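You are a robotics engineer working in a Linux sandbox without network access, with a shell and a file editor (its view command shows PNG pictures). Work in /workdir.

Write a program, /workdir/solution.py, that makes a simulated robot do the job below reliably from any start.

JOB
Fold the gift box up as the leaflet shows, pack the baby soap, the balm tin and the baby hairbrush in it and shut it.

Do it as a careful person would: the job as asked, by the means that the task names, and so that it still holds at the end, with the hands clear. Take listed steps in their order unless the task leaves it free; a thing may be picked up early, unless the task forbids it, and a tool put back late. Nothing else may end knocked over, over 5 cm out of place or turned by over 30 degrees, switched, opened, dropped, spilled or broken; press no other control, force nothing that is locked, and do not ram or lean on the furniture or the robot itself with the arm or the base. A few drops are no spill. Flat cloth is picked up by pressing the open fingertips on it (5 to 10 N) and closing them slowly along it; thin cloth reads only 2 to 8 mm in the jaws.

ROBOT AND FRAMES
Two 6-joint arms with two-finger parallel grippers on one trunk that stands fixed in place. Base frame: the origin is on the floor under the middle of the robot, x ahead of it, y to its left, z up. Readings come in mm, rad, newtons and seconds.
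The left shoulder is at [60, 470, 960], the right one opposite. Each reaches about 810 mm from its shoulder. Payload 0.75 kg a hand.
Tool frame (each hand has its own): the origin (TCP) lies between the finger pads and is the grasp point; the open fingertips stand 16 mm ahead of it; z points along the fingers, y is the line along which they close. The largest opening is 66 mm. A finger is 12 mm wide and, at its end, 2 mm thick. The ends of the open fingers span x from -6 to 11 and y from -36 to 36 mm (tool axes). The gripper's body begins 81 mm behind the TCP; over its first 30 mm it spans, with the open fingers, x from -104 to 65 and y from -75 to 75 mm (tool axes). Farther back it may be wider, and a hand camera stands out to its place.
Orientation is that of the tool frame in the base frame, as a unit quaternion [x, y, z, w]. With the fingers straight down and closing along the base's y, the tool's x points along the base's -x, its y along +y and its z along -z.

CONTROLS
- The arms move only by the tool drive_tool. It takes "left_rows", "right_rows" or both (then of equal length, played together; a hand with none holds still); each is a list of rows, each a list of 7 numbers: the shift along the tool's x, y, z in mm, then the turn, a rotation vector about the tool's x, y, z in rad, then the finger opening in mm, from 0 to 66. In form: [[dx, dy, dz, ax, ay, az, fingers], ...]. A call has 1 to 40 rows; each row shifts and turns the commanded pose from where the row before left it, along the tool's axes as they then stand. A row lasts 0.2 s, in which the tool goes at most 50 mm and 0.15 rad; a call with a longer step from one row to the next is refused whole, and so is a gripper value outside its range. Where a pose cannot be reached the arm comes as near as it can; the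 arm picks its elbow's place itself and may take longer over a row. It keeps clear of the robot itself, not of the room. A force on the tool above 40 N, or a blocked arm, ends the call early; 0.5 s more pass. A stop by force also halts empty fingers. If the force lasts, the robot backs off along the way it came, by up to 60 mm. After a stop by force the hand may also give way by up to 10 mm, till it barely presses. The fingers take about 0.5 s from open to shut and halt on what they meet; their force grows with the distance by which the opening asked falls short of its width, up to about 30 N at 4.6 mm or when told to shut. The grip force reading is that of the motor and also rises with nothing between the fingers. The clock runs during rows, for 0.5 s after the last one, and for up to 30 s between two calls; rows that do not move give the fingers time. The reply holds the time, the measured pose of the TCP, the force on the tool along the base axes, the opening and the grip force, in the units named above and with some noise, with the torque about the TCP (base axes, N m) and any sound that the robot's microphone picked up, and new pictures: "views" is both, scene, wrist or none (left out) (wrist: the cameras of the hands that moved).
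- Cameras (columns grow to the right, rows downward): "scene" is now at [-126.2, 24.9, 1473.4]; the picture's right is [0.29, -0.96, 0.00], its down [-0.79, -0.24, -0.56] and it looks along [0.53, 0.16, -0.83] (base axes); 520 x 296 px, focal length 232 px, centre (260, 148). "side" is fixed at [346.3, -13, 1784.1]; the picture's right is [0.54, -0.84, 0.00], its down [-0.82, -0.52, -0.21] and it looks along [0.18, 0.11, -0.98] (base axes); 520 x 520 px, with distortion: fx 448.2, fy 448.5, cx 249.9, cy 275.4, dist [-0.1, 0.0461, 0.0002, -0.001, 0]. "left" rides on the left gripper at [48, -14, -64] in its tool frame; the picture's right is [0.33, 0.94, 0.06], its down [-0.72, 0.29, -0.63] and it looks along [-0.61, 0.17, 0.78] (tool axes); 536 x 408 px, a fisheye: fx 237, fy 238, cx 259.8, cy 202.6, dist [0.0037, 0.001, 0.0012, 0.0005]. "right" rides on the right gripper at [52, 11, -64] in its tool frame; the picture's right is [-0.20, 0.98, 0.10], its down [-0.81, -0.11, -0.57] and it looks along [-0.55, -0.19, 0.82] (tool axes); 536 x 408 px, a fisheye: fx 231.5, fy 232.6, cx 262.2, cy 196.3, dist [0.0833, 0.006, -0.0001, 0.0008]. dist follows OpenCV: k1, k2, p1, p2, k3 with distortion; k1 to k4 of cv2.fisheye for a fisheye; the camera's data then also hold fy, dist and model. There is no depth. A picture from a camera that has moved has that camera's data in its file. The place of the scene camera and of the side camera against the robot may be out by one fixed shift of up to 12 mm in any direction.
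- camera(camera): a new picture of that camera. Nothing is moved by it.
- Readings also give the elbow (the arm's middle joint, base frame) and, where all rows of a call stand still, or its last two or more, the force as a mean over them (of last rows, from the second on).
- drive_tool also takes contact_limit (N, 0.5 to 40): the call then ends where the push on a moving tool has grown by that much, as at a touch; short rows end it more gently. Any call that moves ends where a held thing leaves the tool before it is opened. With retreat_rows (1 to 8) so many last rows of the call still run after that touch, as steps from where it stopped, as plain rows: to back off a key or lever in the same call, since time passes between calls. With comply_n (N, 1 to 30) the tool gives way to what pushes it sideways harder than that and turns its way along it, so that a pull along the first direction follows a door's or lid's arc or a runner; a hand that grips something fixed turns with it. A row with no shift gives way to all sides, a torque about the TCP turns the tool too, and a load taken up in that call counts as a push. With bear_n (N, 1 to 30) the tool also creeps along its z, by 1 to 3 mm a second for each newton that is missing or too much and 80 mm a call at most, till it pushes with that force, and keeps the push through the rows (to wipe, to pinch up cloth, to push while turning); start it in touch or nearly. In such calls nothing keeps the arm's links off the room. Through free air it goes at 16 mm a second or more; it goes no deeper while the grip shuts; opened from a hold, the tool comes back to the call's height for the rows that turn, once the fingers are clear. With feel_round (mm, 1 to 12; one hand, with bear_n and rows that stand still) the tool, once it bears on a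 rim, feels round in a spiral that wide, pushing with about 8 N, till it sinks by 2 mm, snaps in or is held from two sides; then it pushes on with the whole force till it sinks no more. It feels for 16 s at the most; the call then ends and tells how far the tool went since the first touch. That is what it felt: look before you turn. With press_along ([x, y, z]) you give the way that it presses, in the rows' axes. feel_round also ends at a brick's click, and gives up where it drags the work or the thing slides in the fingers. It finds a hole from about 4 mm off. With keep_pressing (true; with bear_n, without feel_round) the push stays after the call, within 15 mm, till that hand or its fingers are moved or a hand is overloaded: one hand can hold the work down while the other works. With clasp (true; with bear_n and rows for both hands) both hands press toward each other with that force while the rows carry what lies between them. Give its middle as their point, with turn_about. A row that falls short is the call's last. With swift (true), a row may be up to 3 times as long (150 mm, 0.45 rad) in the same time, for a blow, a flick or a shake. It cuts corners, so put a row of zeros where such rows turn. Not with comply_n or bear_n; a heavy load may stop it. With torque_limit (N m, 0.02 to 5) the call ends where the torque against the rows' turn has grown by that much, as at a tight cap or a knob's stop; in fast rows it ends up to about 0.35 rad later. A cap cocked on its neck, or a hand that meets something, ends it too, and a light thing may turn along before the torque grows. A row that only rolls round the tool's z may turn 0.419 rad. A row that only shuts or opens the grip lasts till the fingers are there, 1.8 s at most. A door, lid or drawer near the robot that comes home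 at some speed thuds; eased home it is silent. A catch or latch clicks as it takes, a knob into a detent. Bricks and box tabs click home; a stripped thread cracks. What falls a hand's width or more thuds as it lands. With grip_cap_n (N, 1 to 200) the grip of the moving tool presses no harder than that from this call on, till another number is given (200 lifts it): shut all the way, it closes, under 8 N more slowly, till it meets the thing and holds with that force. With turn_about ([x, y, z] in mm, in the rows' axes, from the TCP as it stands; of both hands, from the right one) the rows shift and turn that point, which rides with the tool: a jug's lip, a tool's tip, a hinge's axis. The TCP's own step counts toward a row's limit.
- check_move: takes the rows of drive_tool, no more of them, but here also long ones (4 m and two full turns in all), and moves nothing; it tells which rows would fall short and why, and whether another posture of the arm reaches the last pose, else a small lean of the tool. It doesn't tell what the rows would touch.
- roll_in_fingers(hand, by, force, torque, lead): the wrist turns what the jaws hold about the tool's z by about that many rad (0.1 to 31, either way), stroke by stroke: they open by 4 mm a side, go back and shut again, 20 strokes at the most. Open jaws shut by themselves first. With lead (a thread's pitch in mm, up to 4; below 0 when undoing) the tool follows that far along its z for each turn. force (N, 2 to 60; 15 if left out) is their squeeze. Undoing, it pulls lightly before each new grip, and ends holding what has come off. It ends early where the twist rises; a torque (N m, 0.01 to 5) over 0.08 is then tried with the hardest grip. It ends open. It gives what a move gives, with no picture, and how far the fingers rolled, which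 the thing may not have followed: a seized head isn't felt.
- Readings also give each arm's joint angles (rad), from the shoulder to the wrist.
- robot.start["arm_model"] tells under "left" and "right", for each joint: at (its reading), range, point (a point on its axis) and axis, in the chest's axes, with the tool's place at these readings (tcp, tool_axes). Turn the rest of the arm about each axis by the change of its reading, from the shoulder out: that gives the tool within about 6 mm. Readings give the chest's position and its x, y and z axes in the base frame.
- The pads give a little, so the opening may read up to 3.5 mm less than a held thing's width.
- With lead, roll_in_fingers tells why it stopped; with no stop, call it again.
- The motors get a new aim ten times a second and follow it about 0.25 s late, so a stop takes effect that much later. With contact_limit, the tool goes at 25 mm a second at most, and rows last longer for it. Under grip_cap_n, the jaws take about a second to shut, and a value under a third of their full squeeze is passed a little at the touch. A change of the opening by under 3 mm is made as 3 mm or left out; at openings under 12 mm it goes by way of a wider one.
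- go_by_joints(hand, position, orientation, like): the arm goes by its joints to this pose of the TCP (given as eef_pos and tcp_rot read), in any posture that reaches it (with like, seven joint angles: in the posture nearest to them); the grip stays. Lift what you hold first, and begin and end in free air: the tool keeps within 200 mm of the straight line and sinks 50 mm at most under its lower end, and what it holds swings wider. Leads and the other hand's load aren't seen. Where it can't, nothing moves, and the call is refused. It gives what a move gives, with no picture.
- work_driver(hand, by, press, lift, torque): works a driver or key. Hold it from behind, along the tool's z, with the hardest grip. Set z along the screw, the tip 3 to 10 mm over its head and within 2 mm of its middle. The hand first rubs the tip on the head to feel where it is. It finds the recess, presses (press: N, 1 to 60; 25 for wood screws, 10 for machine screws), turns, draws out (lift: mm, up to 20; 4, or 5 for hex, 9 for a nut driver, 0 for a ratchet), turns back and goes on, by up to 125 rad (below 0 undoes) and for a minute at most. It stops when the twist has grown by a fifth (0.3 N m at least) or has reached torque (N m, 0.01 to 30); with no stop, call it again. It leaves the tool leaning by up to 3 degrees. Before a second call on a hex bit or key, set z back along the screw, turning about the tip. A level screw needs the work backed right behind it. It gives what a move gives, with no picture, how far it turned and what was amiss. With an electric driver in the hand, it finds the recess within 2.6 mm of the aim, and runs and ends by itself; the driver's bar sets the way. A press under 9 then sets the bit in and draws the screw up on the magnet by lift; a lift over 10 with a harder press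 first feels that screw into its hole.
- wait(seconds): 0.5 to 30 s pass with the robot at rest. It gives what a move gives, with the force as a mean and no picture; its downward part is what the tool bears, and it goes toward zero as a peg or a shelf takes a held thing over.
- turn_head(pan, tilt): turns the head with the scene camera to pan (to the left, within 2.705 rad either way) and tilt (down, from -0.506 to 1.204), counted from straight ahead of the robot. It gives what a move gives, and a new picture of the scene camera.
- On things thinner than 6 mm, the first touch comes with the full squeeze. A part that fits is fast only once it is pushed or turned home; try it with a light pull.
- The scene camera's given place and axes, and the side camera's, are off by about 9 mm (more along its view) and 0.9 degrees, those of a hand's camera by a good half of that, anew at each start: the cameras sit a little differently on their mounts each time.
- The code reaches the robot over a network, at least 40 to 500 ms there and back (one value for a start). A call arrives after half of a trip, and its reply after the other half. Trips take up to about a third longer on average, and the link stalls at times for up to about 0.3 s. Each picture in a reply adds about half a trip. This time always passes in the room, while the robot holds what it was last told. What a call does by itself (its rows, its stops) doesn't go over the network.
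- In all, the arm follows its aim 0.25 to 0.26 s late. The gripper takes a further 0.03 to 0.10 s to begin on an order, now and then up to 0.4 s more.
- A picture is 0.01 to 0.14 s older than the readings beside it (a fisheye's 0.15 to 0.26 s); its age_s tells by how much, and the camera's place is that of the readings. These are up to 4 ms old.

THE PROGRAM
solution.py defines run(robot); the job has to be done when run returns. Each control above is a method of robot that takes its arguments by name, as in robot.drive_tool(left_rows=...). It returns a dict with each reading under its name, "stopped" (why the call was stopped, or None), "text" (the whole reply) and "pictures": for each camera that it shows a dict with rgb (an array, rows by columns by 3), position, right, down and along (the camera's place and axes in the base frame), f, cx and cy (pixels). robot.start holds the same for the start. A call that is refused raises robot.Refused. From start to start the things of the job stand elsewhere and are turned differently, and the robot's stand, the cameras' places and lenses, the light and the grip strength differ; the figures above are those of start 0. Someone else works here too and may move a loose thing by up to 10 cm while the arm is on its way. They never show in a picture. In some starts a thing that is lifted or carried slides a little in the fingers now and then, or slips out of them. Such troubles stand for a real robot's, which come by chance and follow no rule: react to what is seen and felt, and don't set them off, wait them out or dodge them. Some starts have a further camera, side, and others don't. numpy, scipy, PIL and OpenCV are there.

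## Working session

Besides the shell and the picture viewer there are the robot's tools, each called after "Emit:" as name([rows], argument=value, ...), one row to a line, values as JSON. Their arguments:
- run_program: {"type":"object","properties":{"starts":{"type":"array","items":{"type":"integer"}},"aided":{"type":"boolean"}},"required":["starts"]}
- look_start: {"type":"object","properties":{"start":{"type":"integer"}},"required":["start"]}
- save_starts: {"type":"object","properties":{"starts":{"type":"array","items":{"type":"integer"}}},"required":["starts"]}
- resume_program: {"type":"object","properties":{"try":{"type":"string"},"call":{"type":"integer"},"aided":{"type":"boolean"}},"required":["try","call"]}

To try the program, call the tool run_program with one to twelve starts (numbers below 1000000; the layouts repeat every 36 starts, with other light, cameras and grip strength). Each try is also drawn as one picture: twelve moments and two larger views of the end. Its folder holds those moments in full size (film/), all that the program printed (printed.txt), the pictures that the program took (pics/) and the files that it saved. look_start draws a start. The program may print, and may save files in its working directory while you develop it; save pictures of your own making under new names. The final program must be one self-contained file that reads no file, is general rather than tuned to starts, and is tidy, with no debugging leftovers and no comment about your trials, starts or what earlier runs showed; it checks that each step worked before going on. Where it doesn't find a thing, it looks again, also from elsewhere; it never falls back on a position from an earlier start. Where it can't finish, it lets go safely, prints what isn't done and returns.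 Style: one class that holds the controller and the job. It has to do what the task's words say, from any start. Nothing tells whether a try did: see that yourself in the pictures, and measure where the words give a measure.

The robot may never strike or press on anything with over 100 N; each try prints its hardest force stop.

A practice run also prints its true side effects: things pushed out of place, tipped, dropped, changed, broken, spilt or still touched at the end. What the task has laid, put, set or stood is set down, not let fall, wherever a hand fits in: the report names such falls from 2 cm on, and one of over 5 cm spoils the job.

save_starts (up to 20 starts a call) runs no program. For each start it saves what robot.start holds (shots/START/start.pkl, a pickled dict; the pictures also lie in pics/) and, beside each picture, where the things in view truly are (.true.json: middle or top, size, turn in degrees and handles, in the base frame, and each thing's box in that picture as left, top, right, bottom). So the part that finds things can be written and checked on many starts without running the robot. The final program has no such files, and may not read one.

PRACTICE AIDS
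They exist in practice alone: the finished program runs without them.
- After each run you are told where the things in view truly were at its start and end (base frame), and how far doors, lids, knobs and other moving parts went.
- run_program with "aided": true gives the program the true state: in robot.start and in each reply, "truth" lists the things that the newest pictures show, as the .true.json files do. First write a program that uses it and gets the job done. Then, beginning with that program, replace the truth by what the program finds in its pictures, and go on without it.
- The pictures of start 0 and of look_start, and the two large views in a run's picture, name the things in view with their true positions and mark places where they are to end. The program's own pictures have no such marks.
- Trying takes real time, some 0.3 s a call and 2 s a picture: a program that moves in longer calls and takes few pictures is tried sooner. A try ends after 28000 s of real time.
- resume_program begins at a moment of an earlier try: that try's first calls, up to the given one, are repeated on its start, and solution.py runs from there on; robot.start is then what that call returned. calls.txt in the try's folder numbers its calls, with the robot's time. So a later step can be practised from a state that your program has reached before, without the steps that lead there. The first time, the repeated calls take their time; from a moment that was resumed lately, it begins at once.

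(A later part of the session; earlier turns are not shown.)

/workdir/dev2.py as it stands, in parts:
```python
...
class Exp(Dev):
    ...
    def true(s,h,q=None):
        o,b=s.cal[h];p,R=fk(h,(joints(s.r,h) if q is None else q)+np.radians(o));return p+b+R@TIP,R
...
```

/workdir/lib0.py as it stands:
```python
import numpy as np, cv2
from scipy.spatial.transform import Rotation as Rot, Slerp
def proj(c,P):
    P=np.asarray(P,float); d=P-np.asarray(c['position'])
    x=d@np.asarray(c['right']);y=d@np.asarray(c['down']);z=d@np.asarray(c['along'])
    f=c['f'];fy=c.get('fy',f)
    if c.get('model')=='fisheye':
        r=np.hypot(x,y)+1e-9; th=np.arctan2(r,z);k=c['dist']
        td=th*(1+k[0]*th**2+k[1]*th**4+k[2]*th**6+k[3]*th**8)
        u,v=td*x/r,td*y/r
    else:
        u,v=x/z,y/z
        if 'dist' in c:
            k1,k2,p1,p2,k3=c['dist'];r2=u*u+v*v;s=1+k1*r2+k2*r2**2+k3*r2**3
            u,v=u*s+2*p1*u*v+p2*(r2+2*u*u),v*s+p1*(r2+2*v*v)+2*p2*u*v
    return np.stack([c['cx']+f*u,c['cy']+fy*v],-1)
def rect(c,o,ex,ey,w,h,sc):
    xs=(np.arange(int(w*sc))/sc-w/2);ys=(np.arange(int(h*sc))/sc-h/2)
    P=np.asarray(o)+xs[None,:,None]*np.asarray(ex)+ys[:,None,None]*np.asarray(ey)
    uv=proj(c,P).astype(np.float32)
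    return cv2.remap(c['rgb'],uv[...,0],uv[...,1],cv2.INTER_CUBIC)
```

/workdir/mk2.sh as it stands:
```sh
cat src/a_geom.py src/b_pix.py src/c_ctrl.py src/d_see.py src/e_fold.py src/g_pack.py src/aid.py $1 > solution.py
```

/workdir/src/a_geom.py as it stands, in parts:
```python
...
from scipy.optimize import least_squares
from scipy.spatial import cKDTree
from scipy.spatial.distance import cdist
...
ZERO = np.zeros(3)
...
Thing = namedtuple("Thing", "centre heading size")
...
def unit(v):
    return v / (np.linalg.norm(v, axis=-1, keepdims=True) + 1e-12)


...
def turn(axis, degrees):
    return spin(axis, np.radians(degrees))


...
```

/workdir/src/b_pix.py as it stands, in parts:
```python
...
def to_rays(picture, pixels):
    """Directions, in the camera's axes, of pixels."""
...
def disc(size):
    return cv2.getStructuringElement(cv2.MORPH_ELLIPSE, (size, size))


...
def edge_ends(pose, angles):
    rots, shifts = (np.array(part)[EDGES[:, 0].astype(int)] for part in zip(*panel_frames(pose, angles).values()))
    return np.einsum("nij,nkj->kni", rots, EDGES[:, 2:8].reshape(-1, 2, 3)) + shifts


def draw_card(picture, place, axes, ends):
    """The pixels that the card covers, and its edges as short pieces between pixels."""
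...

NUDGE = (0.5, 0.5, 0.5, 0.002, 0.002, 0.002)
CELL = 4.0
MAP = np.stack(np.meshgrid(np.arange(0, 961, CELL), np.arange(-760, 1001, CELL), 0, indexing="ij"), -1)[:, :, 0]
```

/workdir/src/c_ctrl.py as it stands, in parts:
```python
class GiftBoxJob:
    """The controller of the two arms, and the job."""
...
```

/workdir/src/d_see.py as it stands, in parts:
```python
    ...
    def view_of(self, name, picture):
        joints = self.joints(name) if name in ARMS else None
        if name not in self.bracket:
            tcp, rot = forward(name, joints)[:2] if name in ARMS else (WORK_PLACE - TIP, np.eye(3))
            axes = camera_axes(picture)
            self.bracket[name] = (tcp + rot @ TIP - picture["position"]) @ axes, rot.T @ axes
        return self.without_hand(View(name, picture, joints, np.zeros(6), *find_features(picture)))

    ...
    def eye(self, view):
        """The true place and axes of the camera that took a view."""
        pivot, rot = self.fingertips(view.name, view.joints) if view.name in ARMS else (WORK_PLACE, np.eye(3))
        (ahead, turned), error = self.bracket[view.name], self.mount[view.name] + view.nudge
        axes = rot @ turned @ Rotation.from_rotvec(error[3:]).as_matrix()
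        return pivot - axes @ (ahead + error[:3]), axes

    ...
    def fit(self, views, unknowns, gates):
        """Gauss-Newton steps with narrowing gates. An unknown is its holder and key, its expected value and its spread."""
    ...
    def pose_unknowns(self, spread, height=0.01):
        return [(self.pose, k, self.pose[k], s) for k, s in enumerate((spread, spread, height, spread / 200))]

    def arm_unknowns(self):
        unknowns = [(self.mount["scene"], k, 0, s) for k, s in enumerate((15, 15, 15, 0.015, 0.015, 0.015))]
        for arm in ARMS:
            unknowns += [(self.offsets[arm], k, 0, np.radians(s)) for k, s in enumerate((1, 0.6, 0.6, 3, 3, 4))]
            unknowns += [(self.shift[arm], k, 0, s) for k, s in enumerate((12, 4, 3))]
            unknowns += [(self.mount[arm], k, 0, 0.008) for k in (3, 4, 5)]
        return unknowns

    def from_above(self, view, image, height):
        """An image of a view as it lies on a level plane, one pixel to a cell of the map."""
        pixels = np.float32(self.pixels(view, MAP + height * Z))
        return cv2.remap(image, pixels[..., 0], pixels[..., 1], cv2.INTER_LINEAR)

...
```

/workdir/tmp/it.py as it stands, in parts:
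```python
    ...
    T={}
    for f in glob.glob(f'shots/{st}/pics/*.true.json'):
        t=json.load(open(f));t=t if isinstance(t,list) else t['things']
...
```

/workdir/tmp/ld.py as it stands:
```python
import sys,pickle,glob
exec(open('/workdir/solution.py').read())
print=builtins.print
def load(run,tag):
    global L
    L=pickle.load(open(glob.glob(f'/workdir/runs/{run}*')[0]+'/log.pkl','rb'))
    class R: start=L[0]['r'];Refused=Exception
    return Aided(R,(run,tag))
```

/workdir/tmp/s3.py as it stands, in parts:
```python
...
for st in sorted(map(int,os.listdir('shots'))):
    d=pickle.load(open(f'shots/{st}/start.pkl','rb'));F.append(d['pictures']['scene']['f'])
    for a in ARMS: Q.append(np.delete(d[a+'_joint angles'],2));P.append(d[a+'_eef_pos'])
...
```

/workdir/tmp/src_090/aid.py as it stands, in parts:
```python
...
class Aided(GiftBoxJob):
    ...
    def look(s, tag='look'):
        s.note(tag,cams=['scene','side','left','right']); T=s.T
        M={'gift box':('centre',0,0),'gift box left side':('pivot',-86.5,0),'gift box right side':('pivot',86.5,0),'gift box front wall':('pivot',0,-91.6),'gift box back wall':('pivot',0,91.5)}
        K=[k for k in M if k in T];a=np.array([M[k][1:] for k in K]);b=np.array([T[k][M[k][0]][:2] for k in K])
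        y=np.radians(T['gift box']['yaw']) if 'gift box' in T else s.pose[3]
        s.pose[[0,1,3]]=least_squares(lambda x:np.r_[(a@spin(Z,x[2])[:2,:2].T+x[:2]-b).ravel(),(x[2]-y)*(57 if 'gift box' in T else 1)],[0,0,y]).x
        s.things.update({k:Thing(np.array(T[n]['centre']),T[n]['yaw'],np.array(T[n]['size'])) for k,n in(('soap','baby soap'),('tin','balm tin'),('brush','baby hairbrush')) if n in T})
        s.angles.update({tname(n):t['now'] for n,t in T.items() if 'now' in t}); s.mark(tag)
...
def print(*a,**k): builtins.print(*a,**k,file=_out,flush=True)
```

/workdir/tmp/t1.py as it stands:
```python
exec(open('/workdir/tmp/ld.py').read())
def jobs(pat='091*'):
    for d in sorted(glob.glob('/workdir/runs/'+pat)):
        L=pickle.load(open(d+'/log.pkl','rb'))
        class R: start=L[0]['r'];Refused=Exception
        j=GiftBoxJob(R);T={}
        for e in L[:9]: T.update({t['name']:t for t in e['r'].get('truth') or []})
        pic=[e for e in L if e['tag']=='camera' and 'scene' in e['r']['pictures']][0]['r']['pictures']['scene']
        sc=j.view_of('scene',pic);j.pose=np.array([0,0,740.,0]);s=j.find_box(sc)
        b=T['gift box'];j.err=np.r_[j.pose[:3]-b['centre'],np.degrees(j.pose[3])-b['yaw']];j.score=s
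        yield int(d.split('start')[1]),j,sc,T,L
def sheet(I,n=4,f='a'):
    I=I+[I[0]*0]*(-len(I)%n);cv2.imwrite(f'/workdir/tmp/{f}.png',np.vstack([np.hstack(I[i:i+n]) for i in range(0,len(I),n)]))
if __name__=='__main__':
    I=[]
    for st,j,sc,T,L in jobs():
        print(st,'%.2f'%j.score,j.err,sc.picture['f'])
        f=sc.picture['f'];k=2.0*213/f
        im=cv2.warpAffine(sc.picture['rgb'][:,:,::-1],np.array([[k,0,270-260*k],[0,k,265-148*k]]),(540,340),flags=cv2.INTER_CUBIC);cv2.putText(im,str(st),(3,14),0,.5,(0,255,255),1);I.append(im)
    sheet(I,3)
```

View /workdir/tmp/a.png

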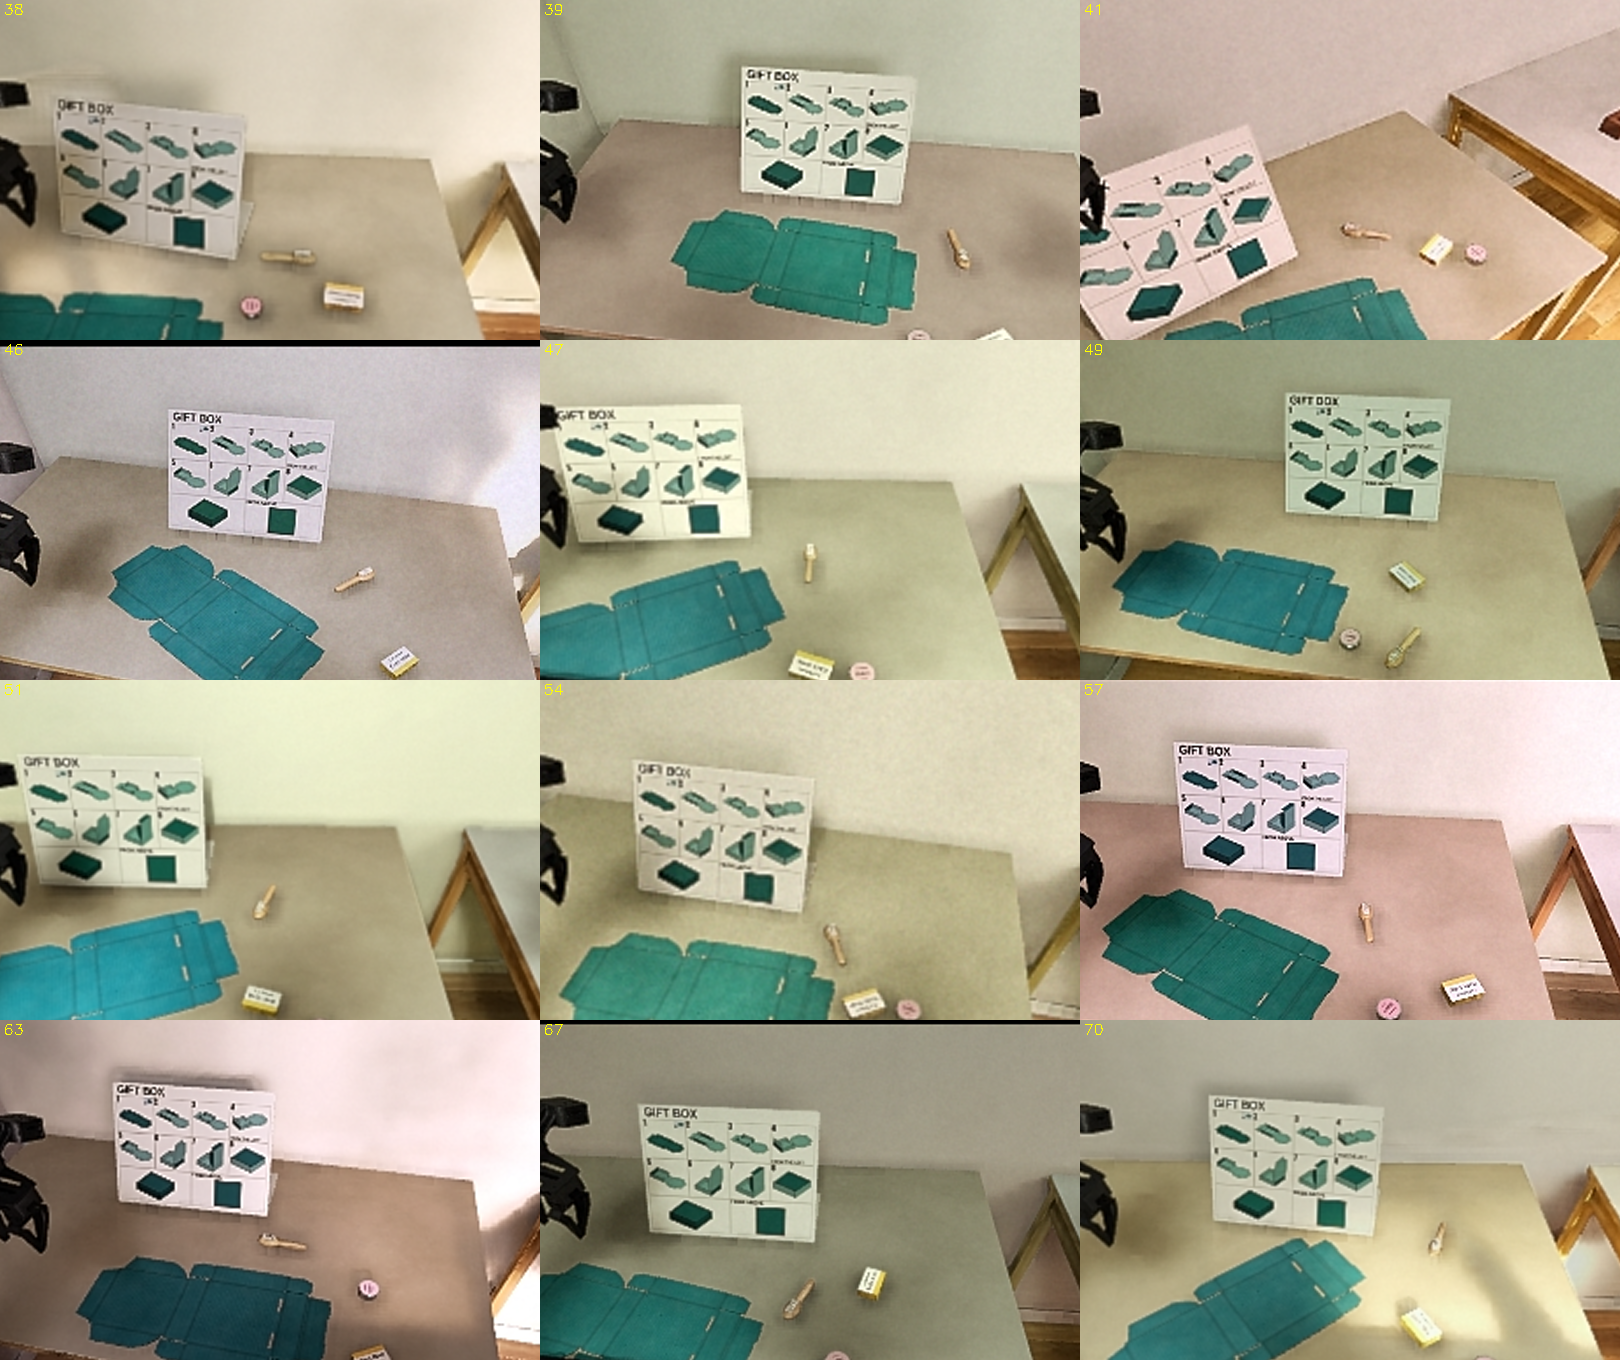

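```bash
cd /workdir && export OMP_NUM_THREADS=1 && cat > tmp/t2.py <<'E'
__name__='x';exec(open('/workdir/tmp/t1.py').read())
I=[]
for st,j,sc,T,L in jobs():
    g=np.log(sc.picture['rgb'].astype(np.float32)+20)
    d=np.linalg.norm(cv2.GaussianBlur(g,(0,0),1.0)-cv2.GaussianBlur(g,(0,0),2.0),axis=2)
    d=cv2.GaussianBlur(d,(0,0),1.2)
    m=j.from_above(sc,d,740)[50:200,30:370]
    n=np.percentile(m[20:100,80:250],25);print(st,n)
    top=j.from_above(sc,sc.picture['rgb'],740)[50:200,30:370,::-1]
    im=cv2.applyColorMap(np.clip(m/0.04*255,0,255).astype(np.uint8),cv2.COLORMAP_JET)
    im=np.vstack([top[::-1,::-1],im[::-1,::-1]]).copy();cv2.putText(im,str(st),(3,14),0,.5,(0,255,255),1);I.append(im)
sheet(I,4)
E
python3 tmp/t2.py
```

```text
38 0.0041315136
39 0.010228628
41 0.00916628
46 0.0071791336
47 0.0042165164
49 0.0055025807
51 0.0036784466
54 0.0077990247
57 0.005132572
63 0.010127849
67 0.004973945
70 0.0055410927
```

View /workdir/tmp/a.png

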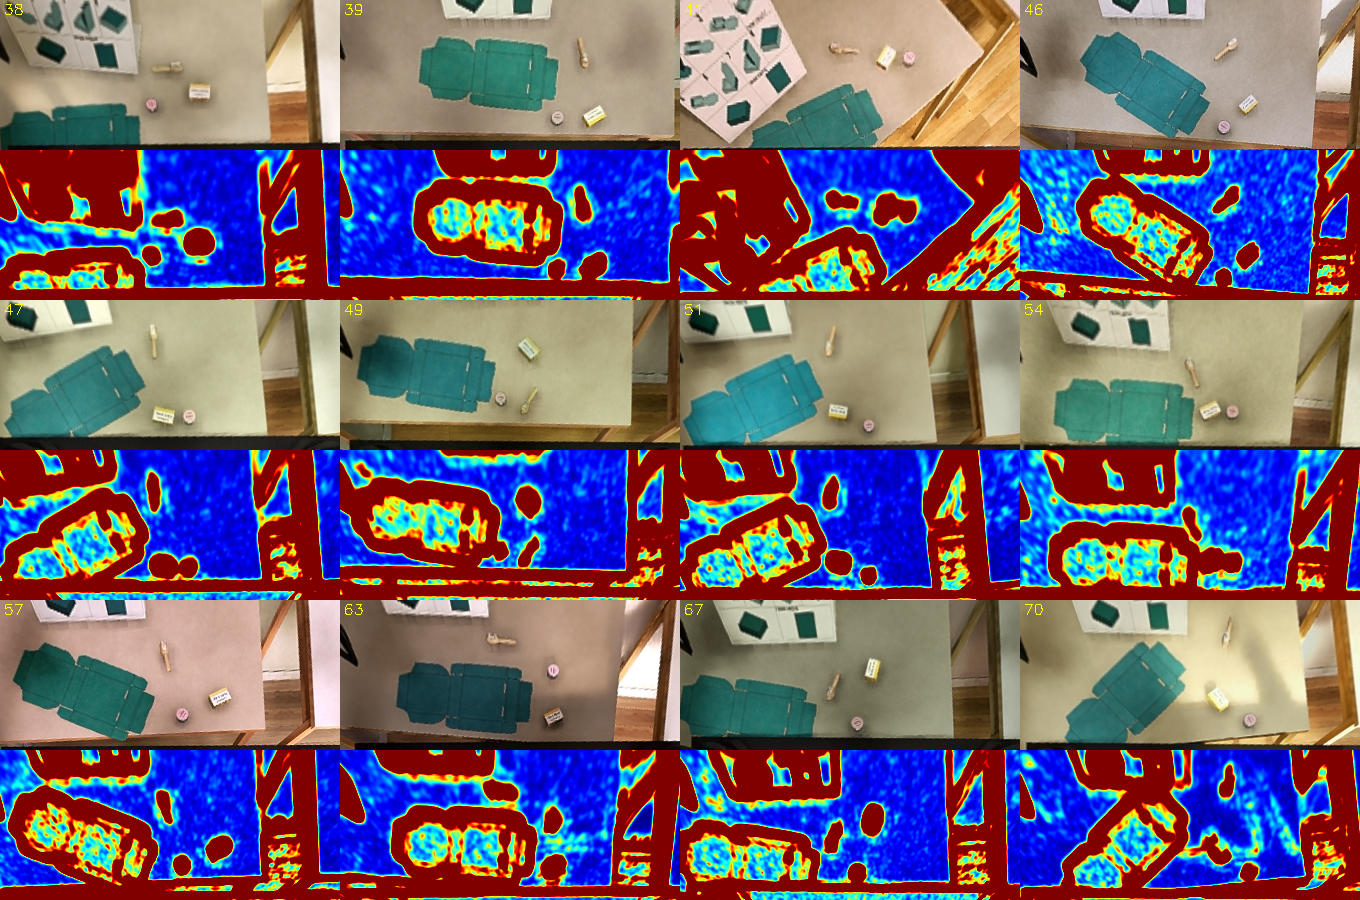

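```bash
cd /workdir && export OMP_NUM_THREADS=1 && cat > tmp/t3.py <<'E'
__name__='x';exec(open('/workdir/tmp/t1.py').read())
import os,json
from lib0 import rect,proj
I={n:[] for n in('baby soap','balm tin','baby hairbrush')};S={n:[] for n in I}
for st in sorted(map(int,os.listdir('shots'))):
    d=pickle.load(open(f'shots/{st}/start.pkl','rb'));T={}
    for f in glob.glob(f'shots/{st}/pics/*.true.json'):
        t=json.load(open(f));t=t if isinstance(t,list) else t['things'];T.update({x['name']:x for x in t})
    for n in I:
        if n not in T: continue
        t=T[n];S[n].append(t['size']+[t['tilt']]);c=d['pictures']['right'];u=proj(c,np.array(t['centre']))
        if 40<u[1]<300 and (120<u[0]<400 and u[1]<130 or 200<u[0]<330):
            im=cv2.warpAffine(c['rgb'][:,:,::-1],np.array([[1.5,0,75-u[0]*1.5],[0,1.5,75-u[1]*1.5]]),(150,150),flags=cv2.INTER_CUBIC);cv2.putText(im,str(st),(3,14),0,.4,(0,255,255),1);I[n].append(im)
for n in S: print(n,len(I[n]),np.min(S[n],0),np.max(S[n],0))
sheet(sum([(v+[v[0]*0]*20)[:20] for v in I.values()],[]),10)
E
PYTHONPATH=. python3 tmp/t3.py
```

```text
Traceback (most recent call last):
  File "/workdir/tmp/t3.py", line 1, in <module>
    __name__='x';exec(open('/workdir/tmp/t1.py').read())
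                 ~~~~^^^^^^^^^^^^^^^^^^^^^^^^^^^^^^^^^^^
  File "<string>", line 1, in <module>
  File "<string>", line 2, in <module>
  File "<string>", line 10, in <module>
ModuleNotFoundError: No module named 'cv2'
```

View /workdir/tmp/a.png

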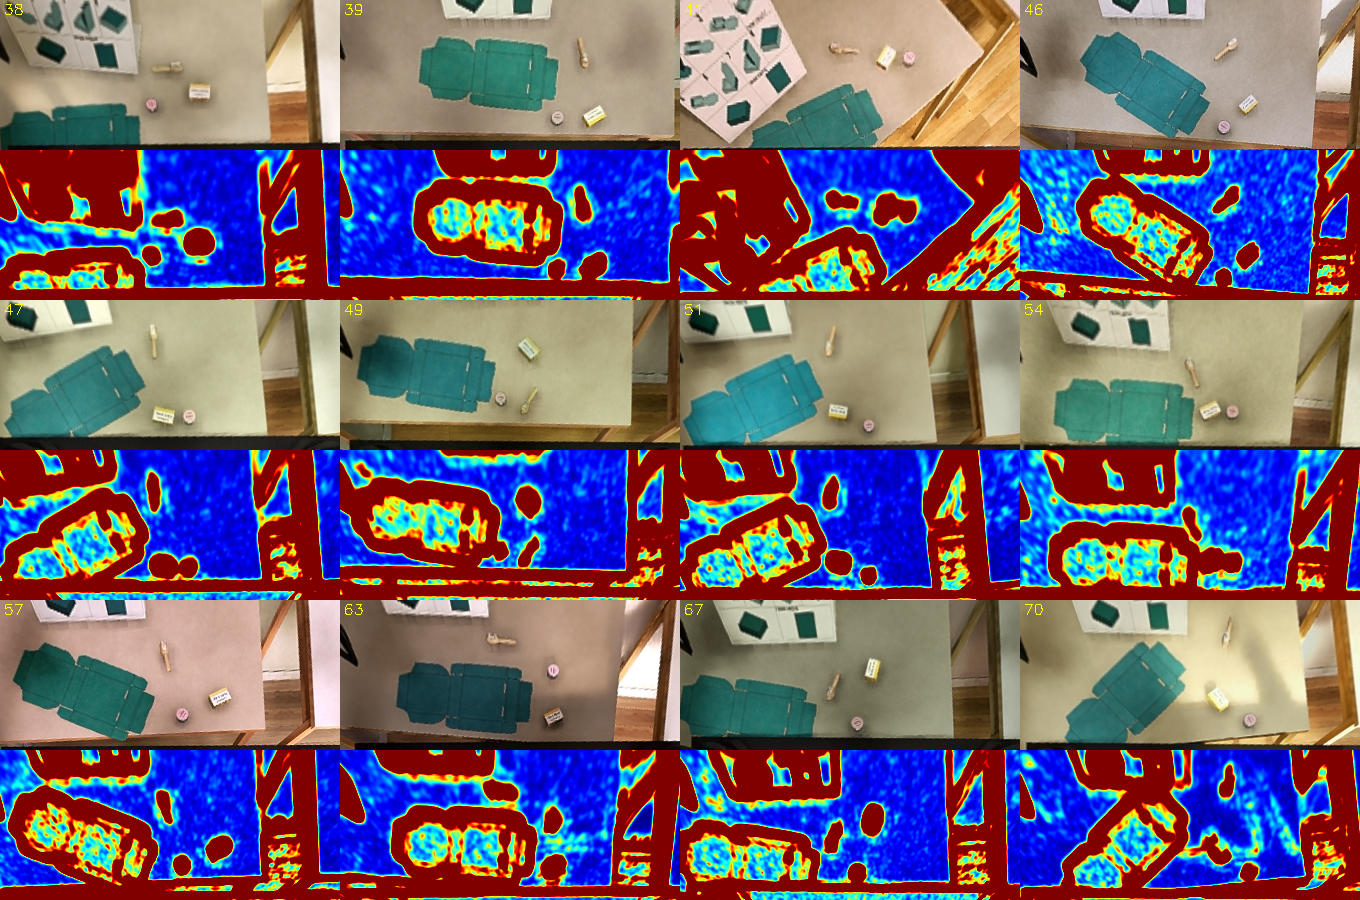

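```bash
cd /workdir && export OMP_NUM_THREADS=1 && sed -i 's/^from lib0/sys.path.append("\/workdir");from lib0/' tmp/t3.py && python3 tmp/t3.py
```

```text
baby soap 36 [66. 42. 20.  0.] [77. 49. 24.  0.]
balm tin 31 [45. 45. 19.  0.] [53. 53. 23.  0.]
baby hairbrush 31 [122.  34.  20.   0.] [122.  34.  20.   0.]
```

View /workdir/tmp/a.png

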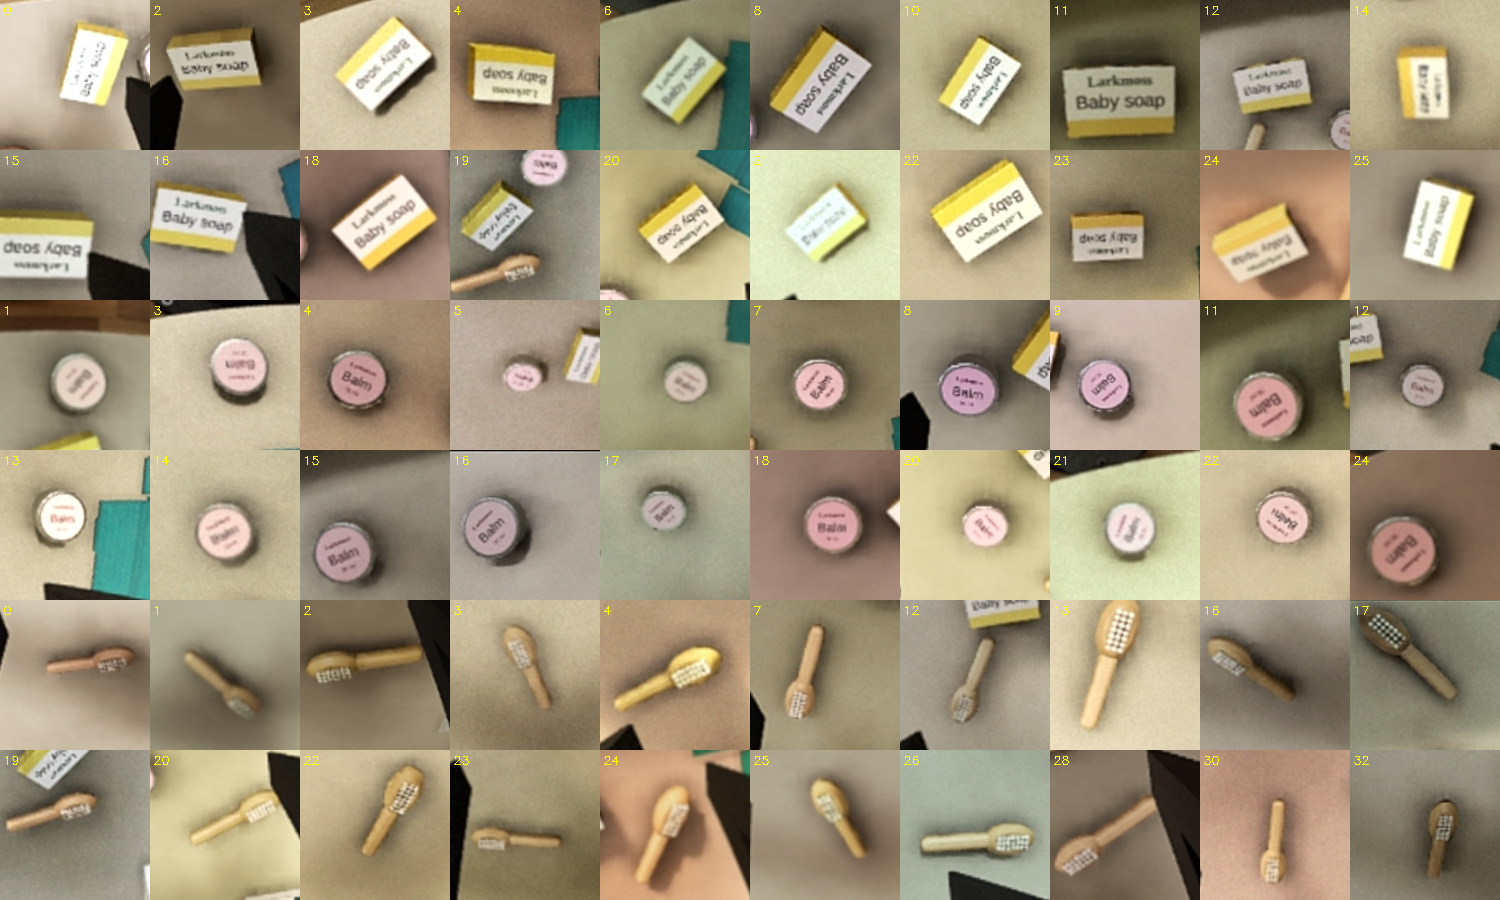

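```bash
cd /workdir && export OMP_NUM_THREADS=1 && python3 - <<'E'
s=open('src/b_pix.py').read()
i=s.index('NUDGE = ')
s=s[:i]+'''NUDGE = (0.5, 0.5, 0.5, 0.002, 0.002, 0.002)


def level_grid(middle, reach, cell):
    """Points on a level plane round a middle: rows go along x, columns along y."""
    x, y = (cell * np.arange(-(r // cell), r // cell + 1) for r in reach)
    return middle + x[:, None, None] * X + y[:, None] * Y


# The loose things: length, width and height, and their looks as level layers from the table up. A layer is
# round or square, with its middle, half its length and width, and its tint: lighter, pinker, yellower than the table.
SIZES = {"soap": (77, 49, 22), "tin": (53, 53, 21), "brush": (122, 34, 20)}
LOOKS = {
    "soap": [(8, 0, 0, 0, 40, 27, -0.15, 0, 0), *[(30, 0, 0, z, 35.5, 22.7, -0.3, 0.1, 0.8) for z in (0, 7, 14)],
             (30, 0, 0, 22, 35.5, 22.7, 0.1, 0.07, 0.7), (30, 0, 5, 22, 35.5, 17.7, 0.3, -0.05, -0.15),
             (8, 0, 0, 22, 29, 5, 0.05, -0.05, -0.15)],
    "tin": [(2, 0, 0, 0, 29, 29, -0.15, 0, 0), *[(2, 0, 0, z, 24.5, 24.5, -0.3, 0, 0) for z in (0, 7, 14)],
            (2, 0, 0, 21, 24.5, 24.5, -0.1, 0, -0.1), (2, 0, 0, 21, 21, 21, 0.2, 0.17, -0.12)],
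    "brush": [(4, -22, 0, 0, 43, 12, -0.15, 0, 0), (2, 35, 0, 0, 30, 21, -0.15, 0, 0),
              (5, -22, 0, 7, 39, 7.5, 0.08, 0.12, 0.22), (2, 35, 0, 6, 26, 17, 0, 0.12, 0.22),
              (4, 35, 0, 19, 14, 8, 0.15, 0.02, 0)],
}


def tints(rgb):
    red, green, blue = np.moveaxis(np.log(np.float32(rgb) + 15), -1, 0)
    return np.dstack([(red + green + blue) / 3, red - green, (red + green) / 2 - blue])


def draw_thing(name, heading, slant, cell):
    """The tints of a thing as seen along a slant on a level grid at the height of its top, and where they count."""
    grid = level_grid(SIZES[name][2] * Z, [SIZES[name][0] / 2 + 32] * 2, cell / 2)
    image = np.zeros((*grid.shape[:2], 3), np.float32)
    for power, x, y, z, length, width, *tint in LOOKS[name]:
        local = (grid + slant * (SIZES[name][2] - z)) @ turn(Z, heading) - [x, y, 0]
        image[abs(local[..., 0] / length) ** power + abs(local[..., 1] / width) ** power < 1] = tint
    near = cv2.dilate(np.uint8(image.any(2)), disc(2 * int(10 / cell) + 1))
    return cv2.GaussianBlur(image, (0, 0), 2)[::2, ::2], np.float32(near[::2, ::2])


def likeness(image, drawn, near):
    """For every place in an image of tints, its correlation with a drawn thing."""
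    weights, near = np.float32([1, 2.5, 1.2]), near / near.sum()
    image, drawn = (image - image.mean((0, 1))) * weights, (drawn - np.einsum("ij,ijk", near, drawn)) * weights
    shared = sum(cv2.filter2D(image[..., k], -1, drawn[..., k] * near) for k in range(3))
    spread = cv2.filter2D((image ** 2).sum(2), -1, near) - (cv2.filter2D(image, -1, near) ** 2).sum(2)
    own = (near * (drawn ** 2).sum(2)).sum()
    return shared / np.sqrt(own * (abs(spread) + 0.1 * own))
'''
open('src/b_pix.py','w').write(s)
s=open('src/d_see.py').read()
i=s.index('    def from_above')
s=s[:i]+'''    # ---- Finding things on the table

    def from_above(self, view, image, grid):
        """An image of a view as it lies on a level grid."""
        pixels = np.float32(self.pixels(view, grid))
        return cv2.remap(image, pixels[..., 0], pixels[..., 1], cv2.INTER_LINEAR)

    def find_box(self, view):
        """Search the table for the box's outline as the head sees it."""
        middle, found = np.array([450, 150, self.pose[2]]), []
        grid = level_grid(middle, (420, 780), 4)
        card = self.from_above(view, view.card, grid)
        for yaw in np.radians(np.arange(-80, 81, 5)):
            cover, _ = draw_card(view.picture, *self.eye(view), edge_ends([*middle, yaw], self.angles))
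            shape = self.from_above(view, np.float32(cover), grid)
            _, score, _, at = cv2.minMaxLoc(cv2.filter2D(card, -1, shape, borderType=cv2.BORDER_CONSTANT))
            found.append((score / shape.sum(), *grid[at[::-1]][:2], yaw))
        score, *self.pose[[0, 1, 3]] = max(found)
        self.fit([view], self.pose_unknowns(30), (8, 5, 3, 2, 2))
        return score

    def find_table(self, view):
        """The table's outline: round the box and round the largest stretch that shows no edges."""
        light = np.log(np.float32(view.picture["rgb"]) + 20)
        edges = np.linalg.norm(cv2.GaussianBlur(light, (0, 0), 1) - cv2.GaussianBlur(light, (0, 0), 2), axis=2)
        grid = level_grid(np.array([450, 0, self.pose[2]]), (230, 620), 4)
        calm = np.uint8(self.from_above(view, cv2.GaussianBlur(edges, (0, 0), 1.2) + (view.card >= 0), grid) < 0.026)
        _, parts = cv2.connectedComponents(cv2.erode(calm, disc(7)))
        largest = np.bincount(parts[(parts > 0) & (abs(grid[..., 1]) < 400)]).argmax()
        card = edge_ends(self.pose, self.angles)[0]
        points = np.vstack([grid[cv2.dilate(np.uint8(parts == largest), disc(15)) > 0], card - 15 * unit(card - self.pose[:3])])
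        self.table = ConvexHull(points[:, :2]).equations

    def on_table(self, points):
        """How far within the table's outline points are."""
        return -(points[..., :2] @ self.table[:, :2].T + self.table[:, 2]).max(-1)

    def find_leaflet(self, view):
        """Where the leaflet stands, from the rows of its green drawings."""
        place, axes = self.eye(view)
        cover, _ = draw_card(view.picture, place, axes, edge_ends(self.pose, self.angles))
        _, parts, _, middles = cv2.connectedComponentsWithStats(np.uint8((view.card > 0) & (cv2.dilate(cover, disc(9)) == 0)))
        near = cdist(middles[1:], middles[1:]) < 0.42 * view.picture["f"]
        if len(near) < 3:
            return
        drawings = 1 + np.flatnonzero(near[near.sum(1).argmax()])
        rays, middles = (to_rays(view.picture, pixels) @ axes.T
                         for pixels in (np.argwhere(np.isin(parts, drawings))[:, ::-1], middles[drawings]))
        facings = turn(Z, np.arange(-70, 71)) @ X
        depths = (middles * (self.pose[2] - place[2]) / middles[:, 2:]) @ facings.T
        facing = facings[np.exp(-((depths[:, None] - depths) / 25) ** 2).sum((0, 1)).argmax()]
        foot = (rays @ facing * (self.pose[2] - place[2]) / rays[:, 2]).min() - 12
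        frame = np.array([facing, np.cross(Z, facing), Z])
        face = (place + rays * foot / (rays @ facing)[:, None]) @ frame.T
        self.leaflet = np.array(list(product(face[0, 0] + np.array([0, 40, 80]), np.linspace(face[:, 1].min() - 35, face[:, 1].max() + 35, 20),
                                             np.linspace(self.pose[2], face[:, 2].max() + 50, 12)))) @ frame

    def sightings(self, view, name, middle, reach, cell, headings):
        """The places that look most like a thing, as (likeness, thing), best first."""
        grid, place = level_grid(np.r_[middle[:2], self.pose[2] + SIZES[name][2] - 1], reach, cell), self.eye(view)[0]
        image, slant = tints(self.from_above(view, view.picture["rgb"], grid)), (middle - place) / (place[2] - middle[2])
        scores = np.array([likeness(image, *draw_thing(name, heading, slant, cell)) for heading in headings])
        best = np.where(self.on_table(grid) > -10, scores.max(0), 0)
        peaks = sorted(map(tuple, np.argwhere((best == cv2.dilate(best, disc(9))) & (best > 0.3))), key=lambda at: -best[at])
        return [(best[at], Thing(grid[at] - SIZES[name][2] / 2 * Z, headings[scores[:, at[0], at[1]].argmax()], np.array(SIZES[name])))
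                for at in peaks[:4]]
'''
open('src/d_see.py','w').write(s)
s=open('src/a_geom.py').read()
s=s.replace("import cKDTree","import ConvexHull, cKDTree")
open('src/a_geom.py','w').write(s)
E
sh mk2.sh x0.py
cat >> tmp/t1.py <<'E'
import os,json
def shots():
    for st in sorted(map(int,os.listdir('/workdir/shots'))):
        d=pickle.load(open(f'/workdir/shots/{st}/start.pkl','rb'));T={}
        for f in glob.glob(f'/workdir/shots/{st}/pics/*.true.json'):
            t=json.load(open(f));t=t if isinstance(t,list) else t['things'];T.update({x['name']:x for x in t})
        class R: start=d;Refused=Exception
        j=GiftBoxJob(R);sc=j.view_of('scene',d['pictures']['scene']);j.pose=np.array([0,0,740.,0]);j.score=j.find_box(sc)
        b=T['gift box'];j.err=np.r_[j.pose[:3]-b['centre'],np.degrees(j.pose[3])-b['yaw']]
        yield st,j,sc,T,d
def truecam(j,sc,T):
    b=T['gift box'];p=np.r_[b['centre'],np.radians(b['yaw'])];j.mount['scene'][:3]=(j.pose[:3]-p[:3])@j.eye(sc)[1];j.pose=p
    j.fit([sc],j.arm_unknowns()[:6],(6,4,3,2,2))
NAMES=dict(soap='baby soap',tin='balm tin',brush='baby hairbrush')
E
cat > tmp/t4.py <<'E'
__name__='x';exec(open('/workdir/tmp/t1.py').read())
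I=[]
for st,j,sc,T,L in eval(sys.argv[1]):
    truecam(j,sc,T);t=time.time();j.find_table(sc);j.find_leaflet(sc);s=f'{st} {j.score:.2f} {np.hypot(*j.err[:2]):.0f}/{j.err[3]:.0f} '
    g=level_grid(np.array([480,80,j.pose[2]]),(330,680),4);im=j.from_above(sc,sc.picture['rgb'],g)[::-1,::-1,::-1].copy()
    P=lambda p:(int((g[-1,-1,1]-p[1])/4),int((g[-1,-1,0]-p[0])/4))
    im[(abs(j.on_table(g))<2.5)[::-1,::-1]]=(0,0,255)
    for p in j.leaflet: cv2.circle(im,P(p),1,(255,0,0),-1)
    for n in SIZES:
        S=j.sightings(sc,n,np.array([450,-50,j.pose[2]]),(260,480),4,np.arange(0,360,360 if n=='tin' else 15))
        tt=T.get(NAMES[n])
        if not tt: continue
        ok=[x for x in S if np.linalg.norm(x[1].centre-tt['centre'])<30];no=[x[0] for x in S if np.linalg.norm(x[1].centre-tt['centre'])>=30]
        s+=f"| {n[0]} "+(f"{ok[0][0]:.2f} {np.linalg.norm(ok[0][1].centre-tt['centre']):2.0f} {(ok[0][1].heading-tt['yaw']+180)%360-180 if n!='tin' else 0:4.0f}" if ok else '---')+f" ({max(no+[0]):.2f})"
    print(s,'%.0f'%(j.leaflet[:,2].max(initial=0)-j.pose[2]),'%.1fs'%(time.time()-t));cv2.putText(im,str(st),(3,14),0,.5,(0,255,255),1);I.append(im)
sheet(I,4 if len(I)<20 else 5)
E
python3 tmp/t4.py "jobs()"
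```

```text
38 0.52 6/0 | s 0.71  4    3 (0.56)| t 0.80  3    0 (0.60)| b --- (0.57) 1421 0.8s
39 0.79 14/0 | s 0.77  6    0 (0.54)| t 0.55  5    0 (0.54)| b --- (0.55) 409 0.7s
41 0.50 17/0 | s --- (0.70)| t 0.53  6    0 (0.59)| b --- (0.55) 666 0.8s
46 0.71 28/1 | s 0.77  6    3 (0.66)| t 0.71  2    0 (0.55)| b --- (0.62) 303 0.8s
47 0.87 47/-0 | s 0.67  3   -2 (0.58)| t 0.74  0    0 (0.60)| b 0.58 13   -2 (0.57) 21553 0.8s
49 0.75 12/-0 | s 0.74  2    2 (0.74)| t 0.62  4    0 (0.52)| b --- (0.58) 683 0.8s
51 0.89 13/-0 | s 0.82  4   -5 (0.52)| t 0.78  4    0 (0.54)| b --- (0.59) 326 0.8s
54 0.81 6/-0 | s 0.65  1    3 (0.54)| t 0.80  3    0 (0.56)| b 0.57  9   -6 (0.55) 383 0.8s
57 0.86 18/1 | s 0.70  6    5 (0.65)| t 0.70  2    0 (0.56)| b --- (0.58) 304 0.8s
63 0.70 11/1 | s 0.62  4    5 (0.61)| t 0.53  4    0 (0.56)| b --- (0.59) 57080 0.8s
67 0.74 28/-0 | s 0.81  2   -1 (0.49)| t 0.78  2    0 (0.52)| b 0.51  7   -8 (0.59) 317 0.8s
70 0.72 6/-0 | s 0.78  8    6 (0.67)| t 0.77  3    0 (0.57)| b --- (0.57) 14368 0.8s
```

View /workdir/tmp/a.png

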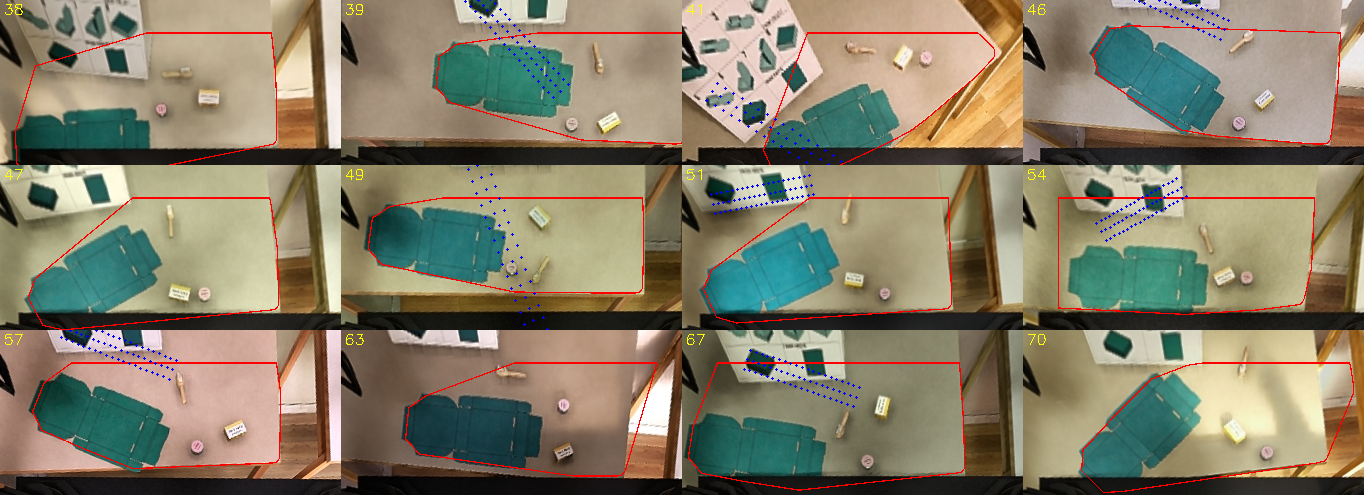

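```bash
cd /workdir && export OMP_NUM_THREADS=1 && cat > tmp/t5.py <<'E'
__name__='x';exec(open('/workdir/tmp/t1.py').read())
import itertools
A={n:[] for n in SIZES};D=[]
for st,j,sc,T,L in itertools.chain(jobs(),shots()):
    e=j.err.copy();truecam(j,sc,T);D.append((st,j.pose,j.mount['scene'],sc.picture,T))
    if np.hypot(*e[:2])>40 or abs(e[3])>3: print(st,j.score,e)
    for n in SIZES:
        t=T.get(NAMES[n])
        if not t: continue
        g=level_grid(ZERO,(90,50),2)@turn(Z,t['yaw']).T+np.r_[t['centre'][:2],j.pose[2]+(8 if n=='brush' else 20)]
        if (j.from_above(sc,sc.card,g)>=0).mean()>.02: continue
        im=tints(j.from_above(sc,sc.picture['rgb'],g));A[n].append(im-np.median(im,(0,1)))
pickle.dump(D,open('/workdir/tmp/scenes.pkl','wb'))
for n in A:
    m=np.median(A[n],0);print(n,len(A[n]))
    for k in range(3):
        print(' x',(100*m[5:-5:2,25,k]).round().astype(int).tolist())
    for x in((30,60) if n=='brush' else (45,)):
      for k in range(3): print(' y',(100*m[x,3:-3:2,k]).round().astype(int).tolist())
    print(' sd',np.std(A[n],0)[30 if n=='brush' else 45,25])
E
python3 tmp/t5.py | sed 's/, / /g'
```

```text
47 0.8709515 [40.34 24.72 -5.   -0.15]
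21 0.92560166 [ 43.42 -12.29   2.     0.11]
soap 39
 x [0 -1 -1 -2 -2 -2 -3 -6 -9 -10 -3 15 26 19 16 10 9 8 11 15 29 22 18 16 8 9 8 18 34 20 -9 -15 -13 -9 -7 -6 -3 -1 0 2 2]
 x [0 0 0 0 0 0 0 1 1 1 -1 -2 -3 -4 -4 -3 -3 -4 -4 -4 -4 -4 -4 -3 -3 -3 -3 -4 -4 -3 0 0 1 1 1 1 0 0 0 0 0]
 x [0 0 0 0 0 1 0 1 1 1 -1 -8 -10 -11 -11 -12 -11 -11 -11 -12 -12 -13 -11 -12 -11 -11 -12 -12 -12 -7 0 2 3 2 2 1 0 0 0 -1 -1]
 y [-4 -6 -10 -13 -15 -5 9 12 21 33 29 29 32 31 19 24 32 14 -12 -13 -14 -13 -9]
 y [1 1 1 1 3 3 2 1 -1 -3 -4 -4 -5 -5 -5 -5 -4 -1 1 1 1 1 1]
 y [0 1 2 4 16 25 29 28 13 -4 -11 -12 -13 -14 -13 -12 -10 -3 4 4 2 1 1]
 sd [0.12 0.03 0.04]
tin 36
 x [1 2 2 1 1 -1 -1 -3 -4 -5 -7 -10 -12 -8 -2 19 23 8 4 4 3 5 10 17 22 16 -5 -15 -14 -12 -9 -6 -5 -3 -1 0 1 1 1 1 0]
 x [-1 -1 -1 0 -1 0 0 0 0 0 0 0 0 1 3 4 6 10 14 12 14 12 11 9 7 5 4 2 1 1 0 0 0 0 0 0 0 0 0 0 0]
 x [0 0 0 0 0 0 1 0 0 0 0 0 0 -1 -4 -9 -10 -10 -9 -10 -10 -10 -10 -11 -10 -8 -4 -1 1 1 1 1 1 1 1 0 1 1 1 1 1]
 y [-4 -5 -7 -9 -7 0 19 24 18 18 -3 3 19 10 19 26 14 -6 -8 -8 -5 -5 -2]
 y [0 0 0 1 2 4 5 7 10 9 14 14 9 12 8 6 4 3 2 0 0 0 0]
 y [1 1 1 1 -1 -5 -9 -10 -10 -11 -9 -10 -11 -10 -11 -11 -8 -3 0 1 0 0 1]
 sd [0.14 0.06 0.04]
brush 38
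 x [2 2 2 -2 -3 1 11 12 12 12 13 11 12 11 11 13 11 12 11 12 10 7 6 7 11 12 11 10 13 13 9 4 8 11 1 -8 -7 -3 0 0 1]
 x [0 0 0 1 3 4 4 4 5 5 5 5 5 5 5 5 5 5 5 5 5 5 5 4 3 3 2 2 2 2 2 3 3 3 4 4 2 0 0 0 0]
 x [-1 0 0 2 6 8 10 10 10 11 11 11 11 11 11 11 12 12 11 11 10 10 10 9 8 7 4 2 2 3 6 8 11 10 12 10 4 1 0 -1 -1]
 y [3 1 0 -2 -4 -5 -7 -10 -16 -9 3 12 11 -10 -16 -14 -10 -6 -4 -2 1 1 3]
 y [0 -1 0 0 0 0 1 2 4 6 6 5 5 5 4 2 1 0 0 0 -1 -1 -1]
 y [-1 -1 0 0 0 0 1 4 9 12 12 11 12 13 8 3 1 0 0 -1 -1 -1 -1]
 y [1 0 -1 -3 -4 -6 -12 -11 4 14 11 10 11 7 0 -10 -11 -9 -5 -4 -1 0 1]
 y [0 0 0 0 0 1 2 4 4 3 2 2 2 3 5 5 3 1 1 0 0 0 0]
 y [-1 0 -1 0 0 1 5 7 7 3 2 1 3 6 9 12 5 2 0 0 -1 0 -1]
 sd [0.14 0.04 0.05]
```

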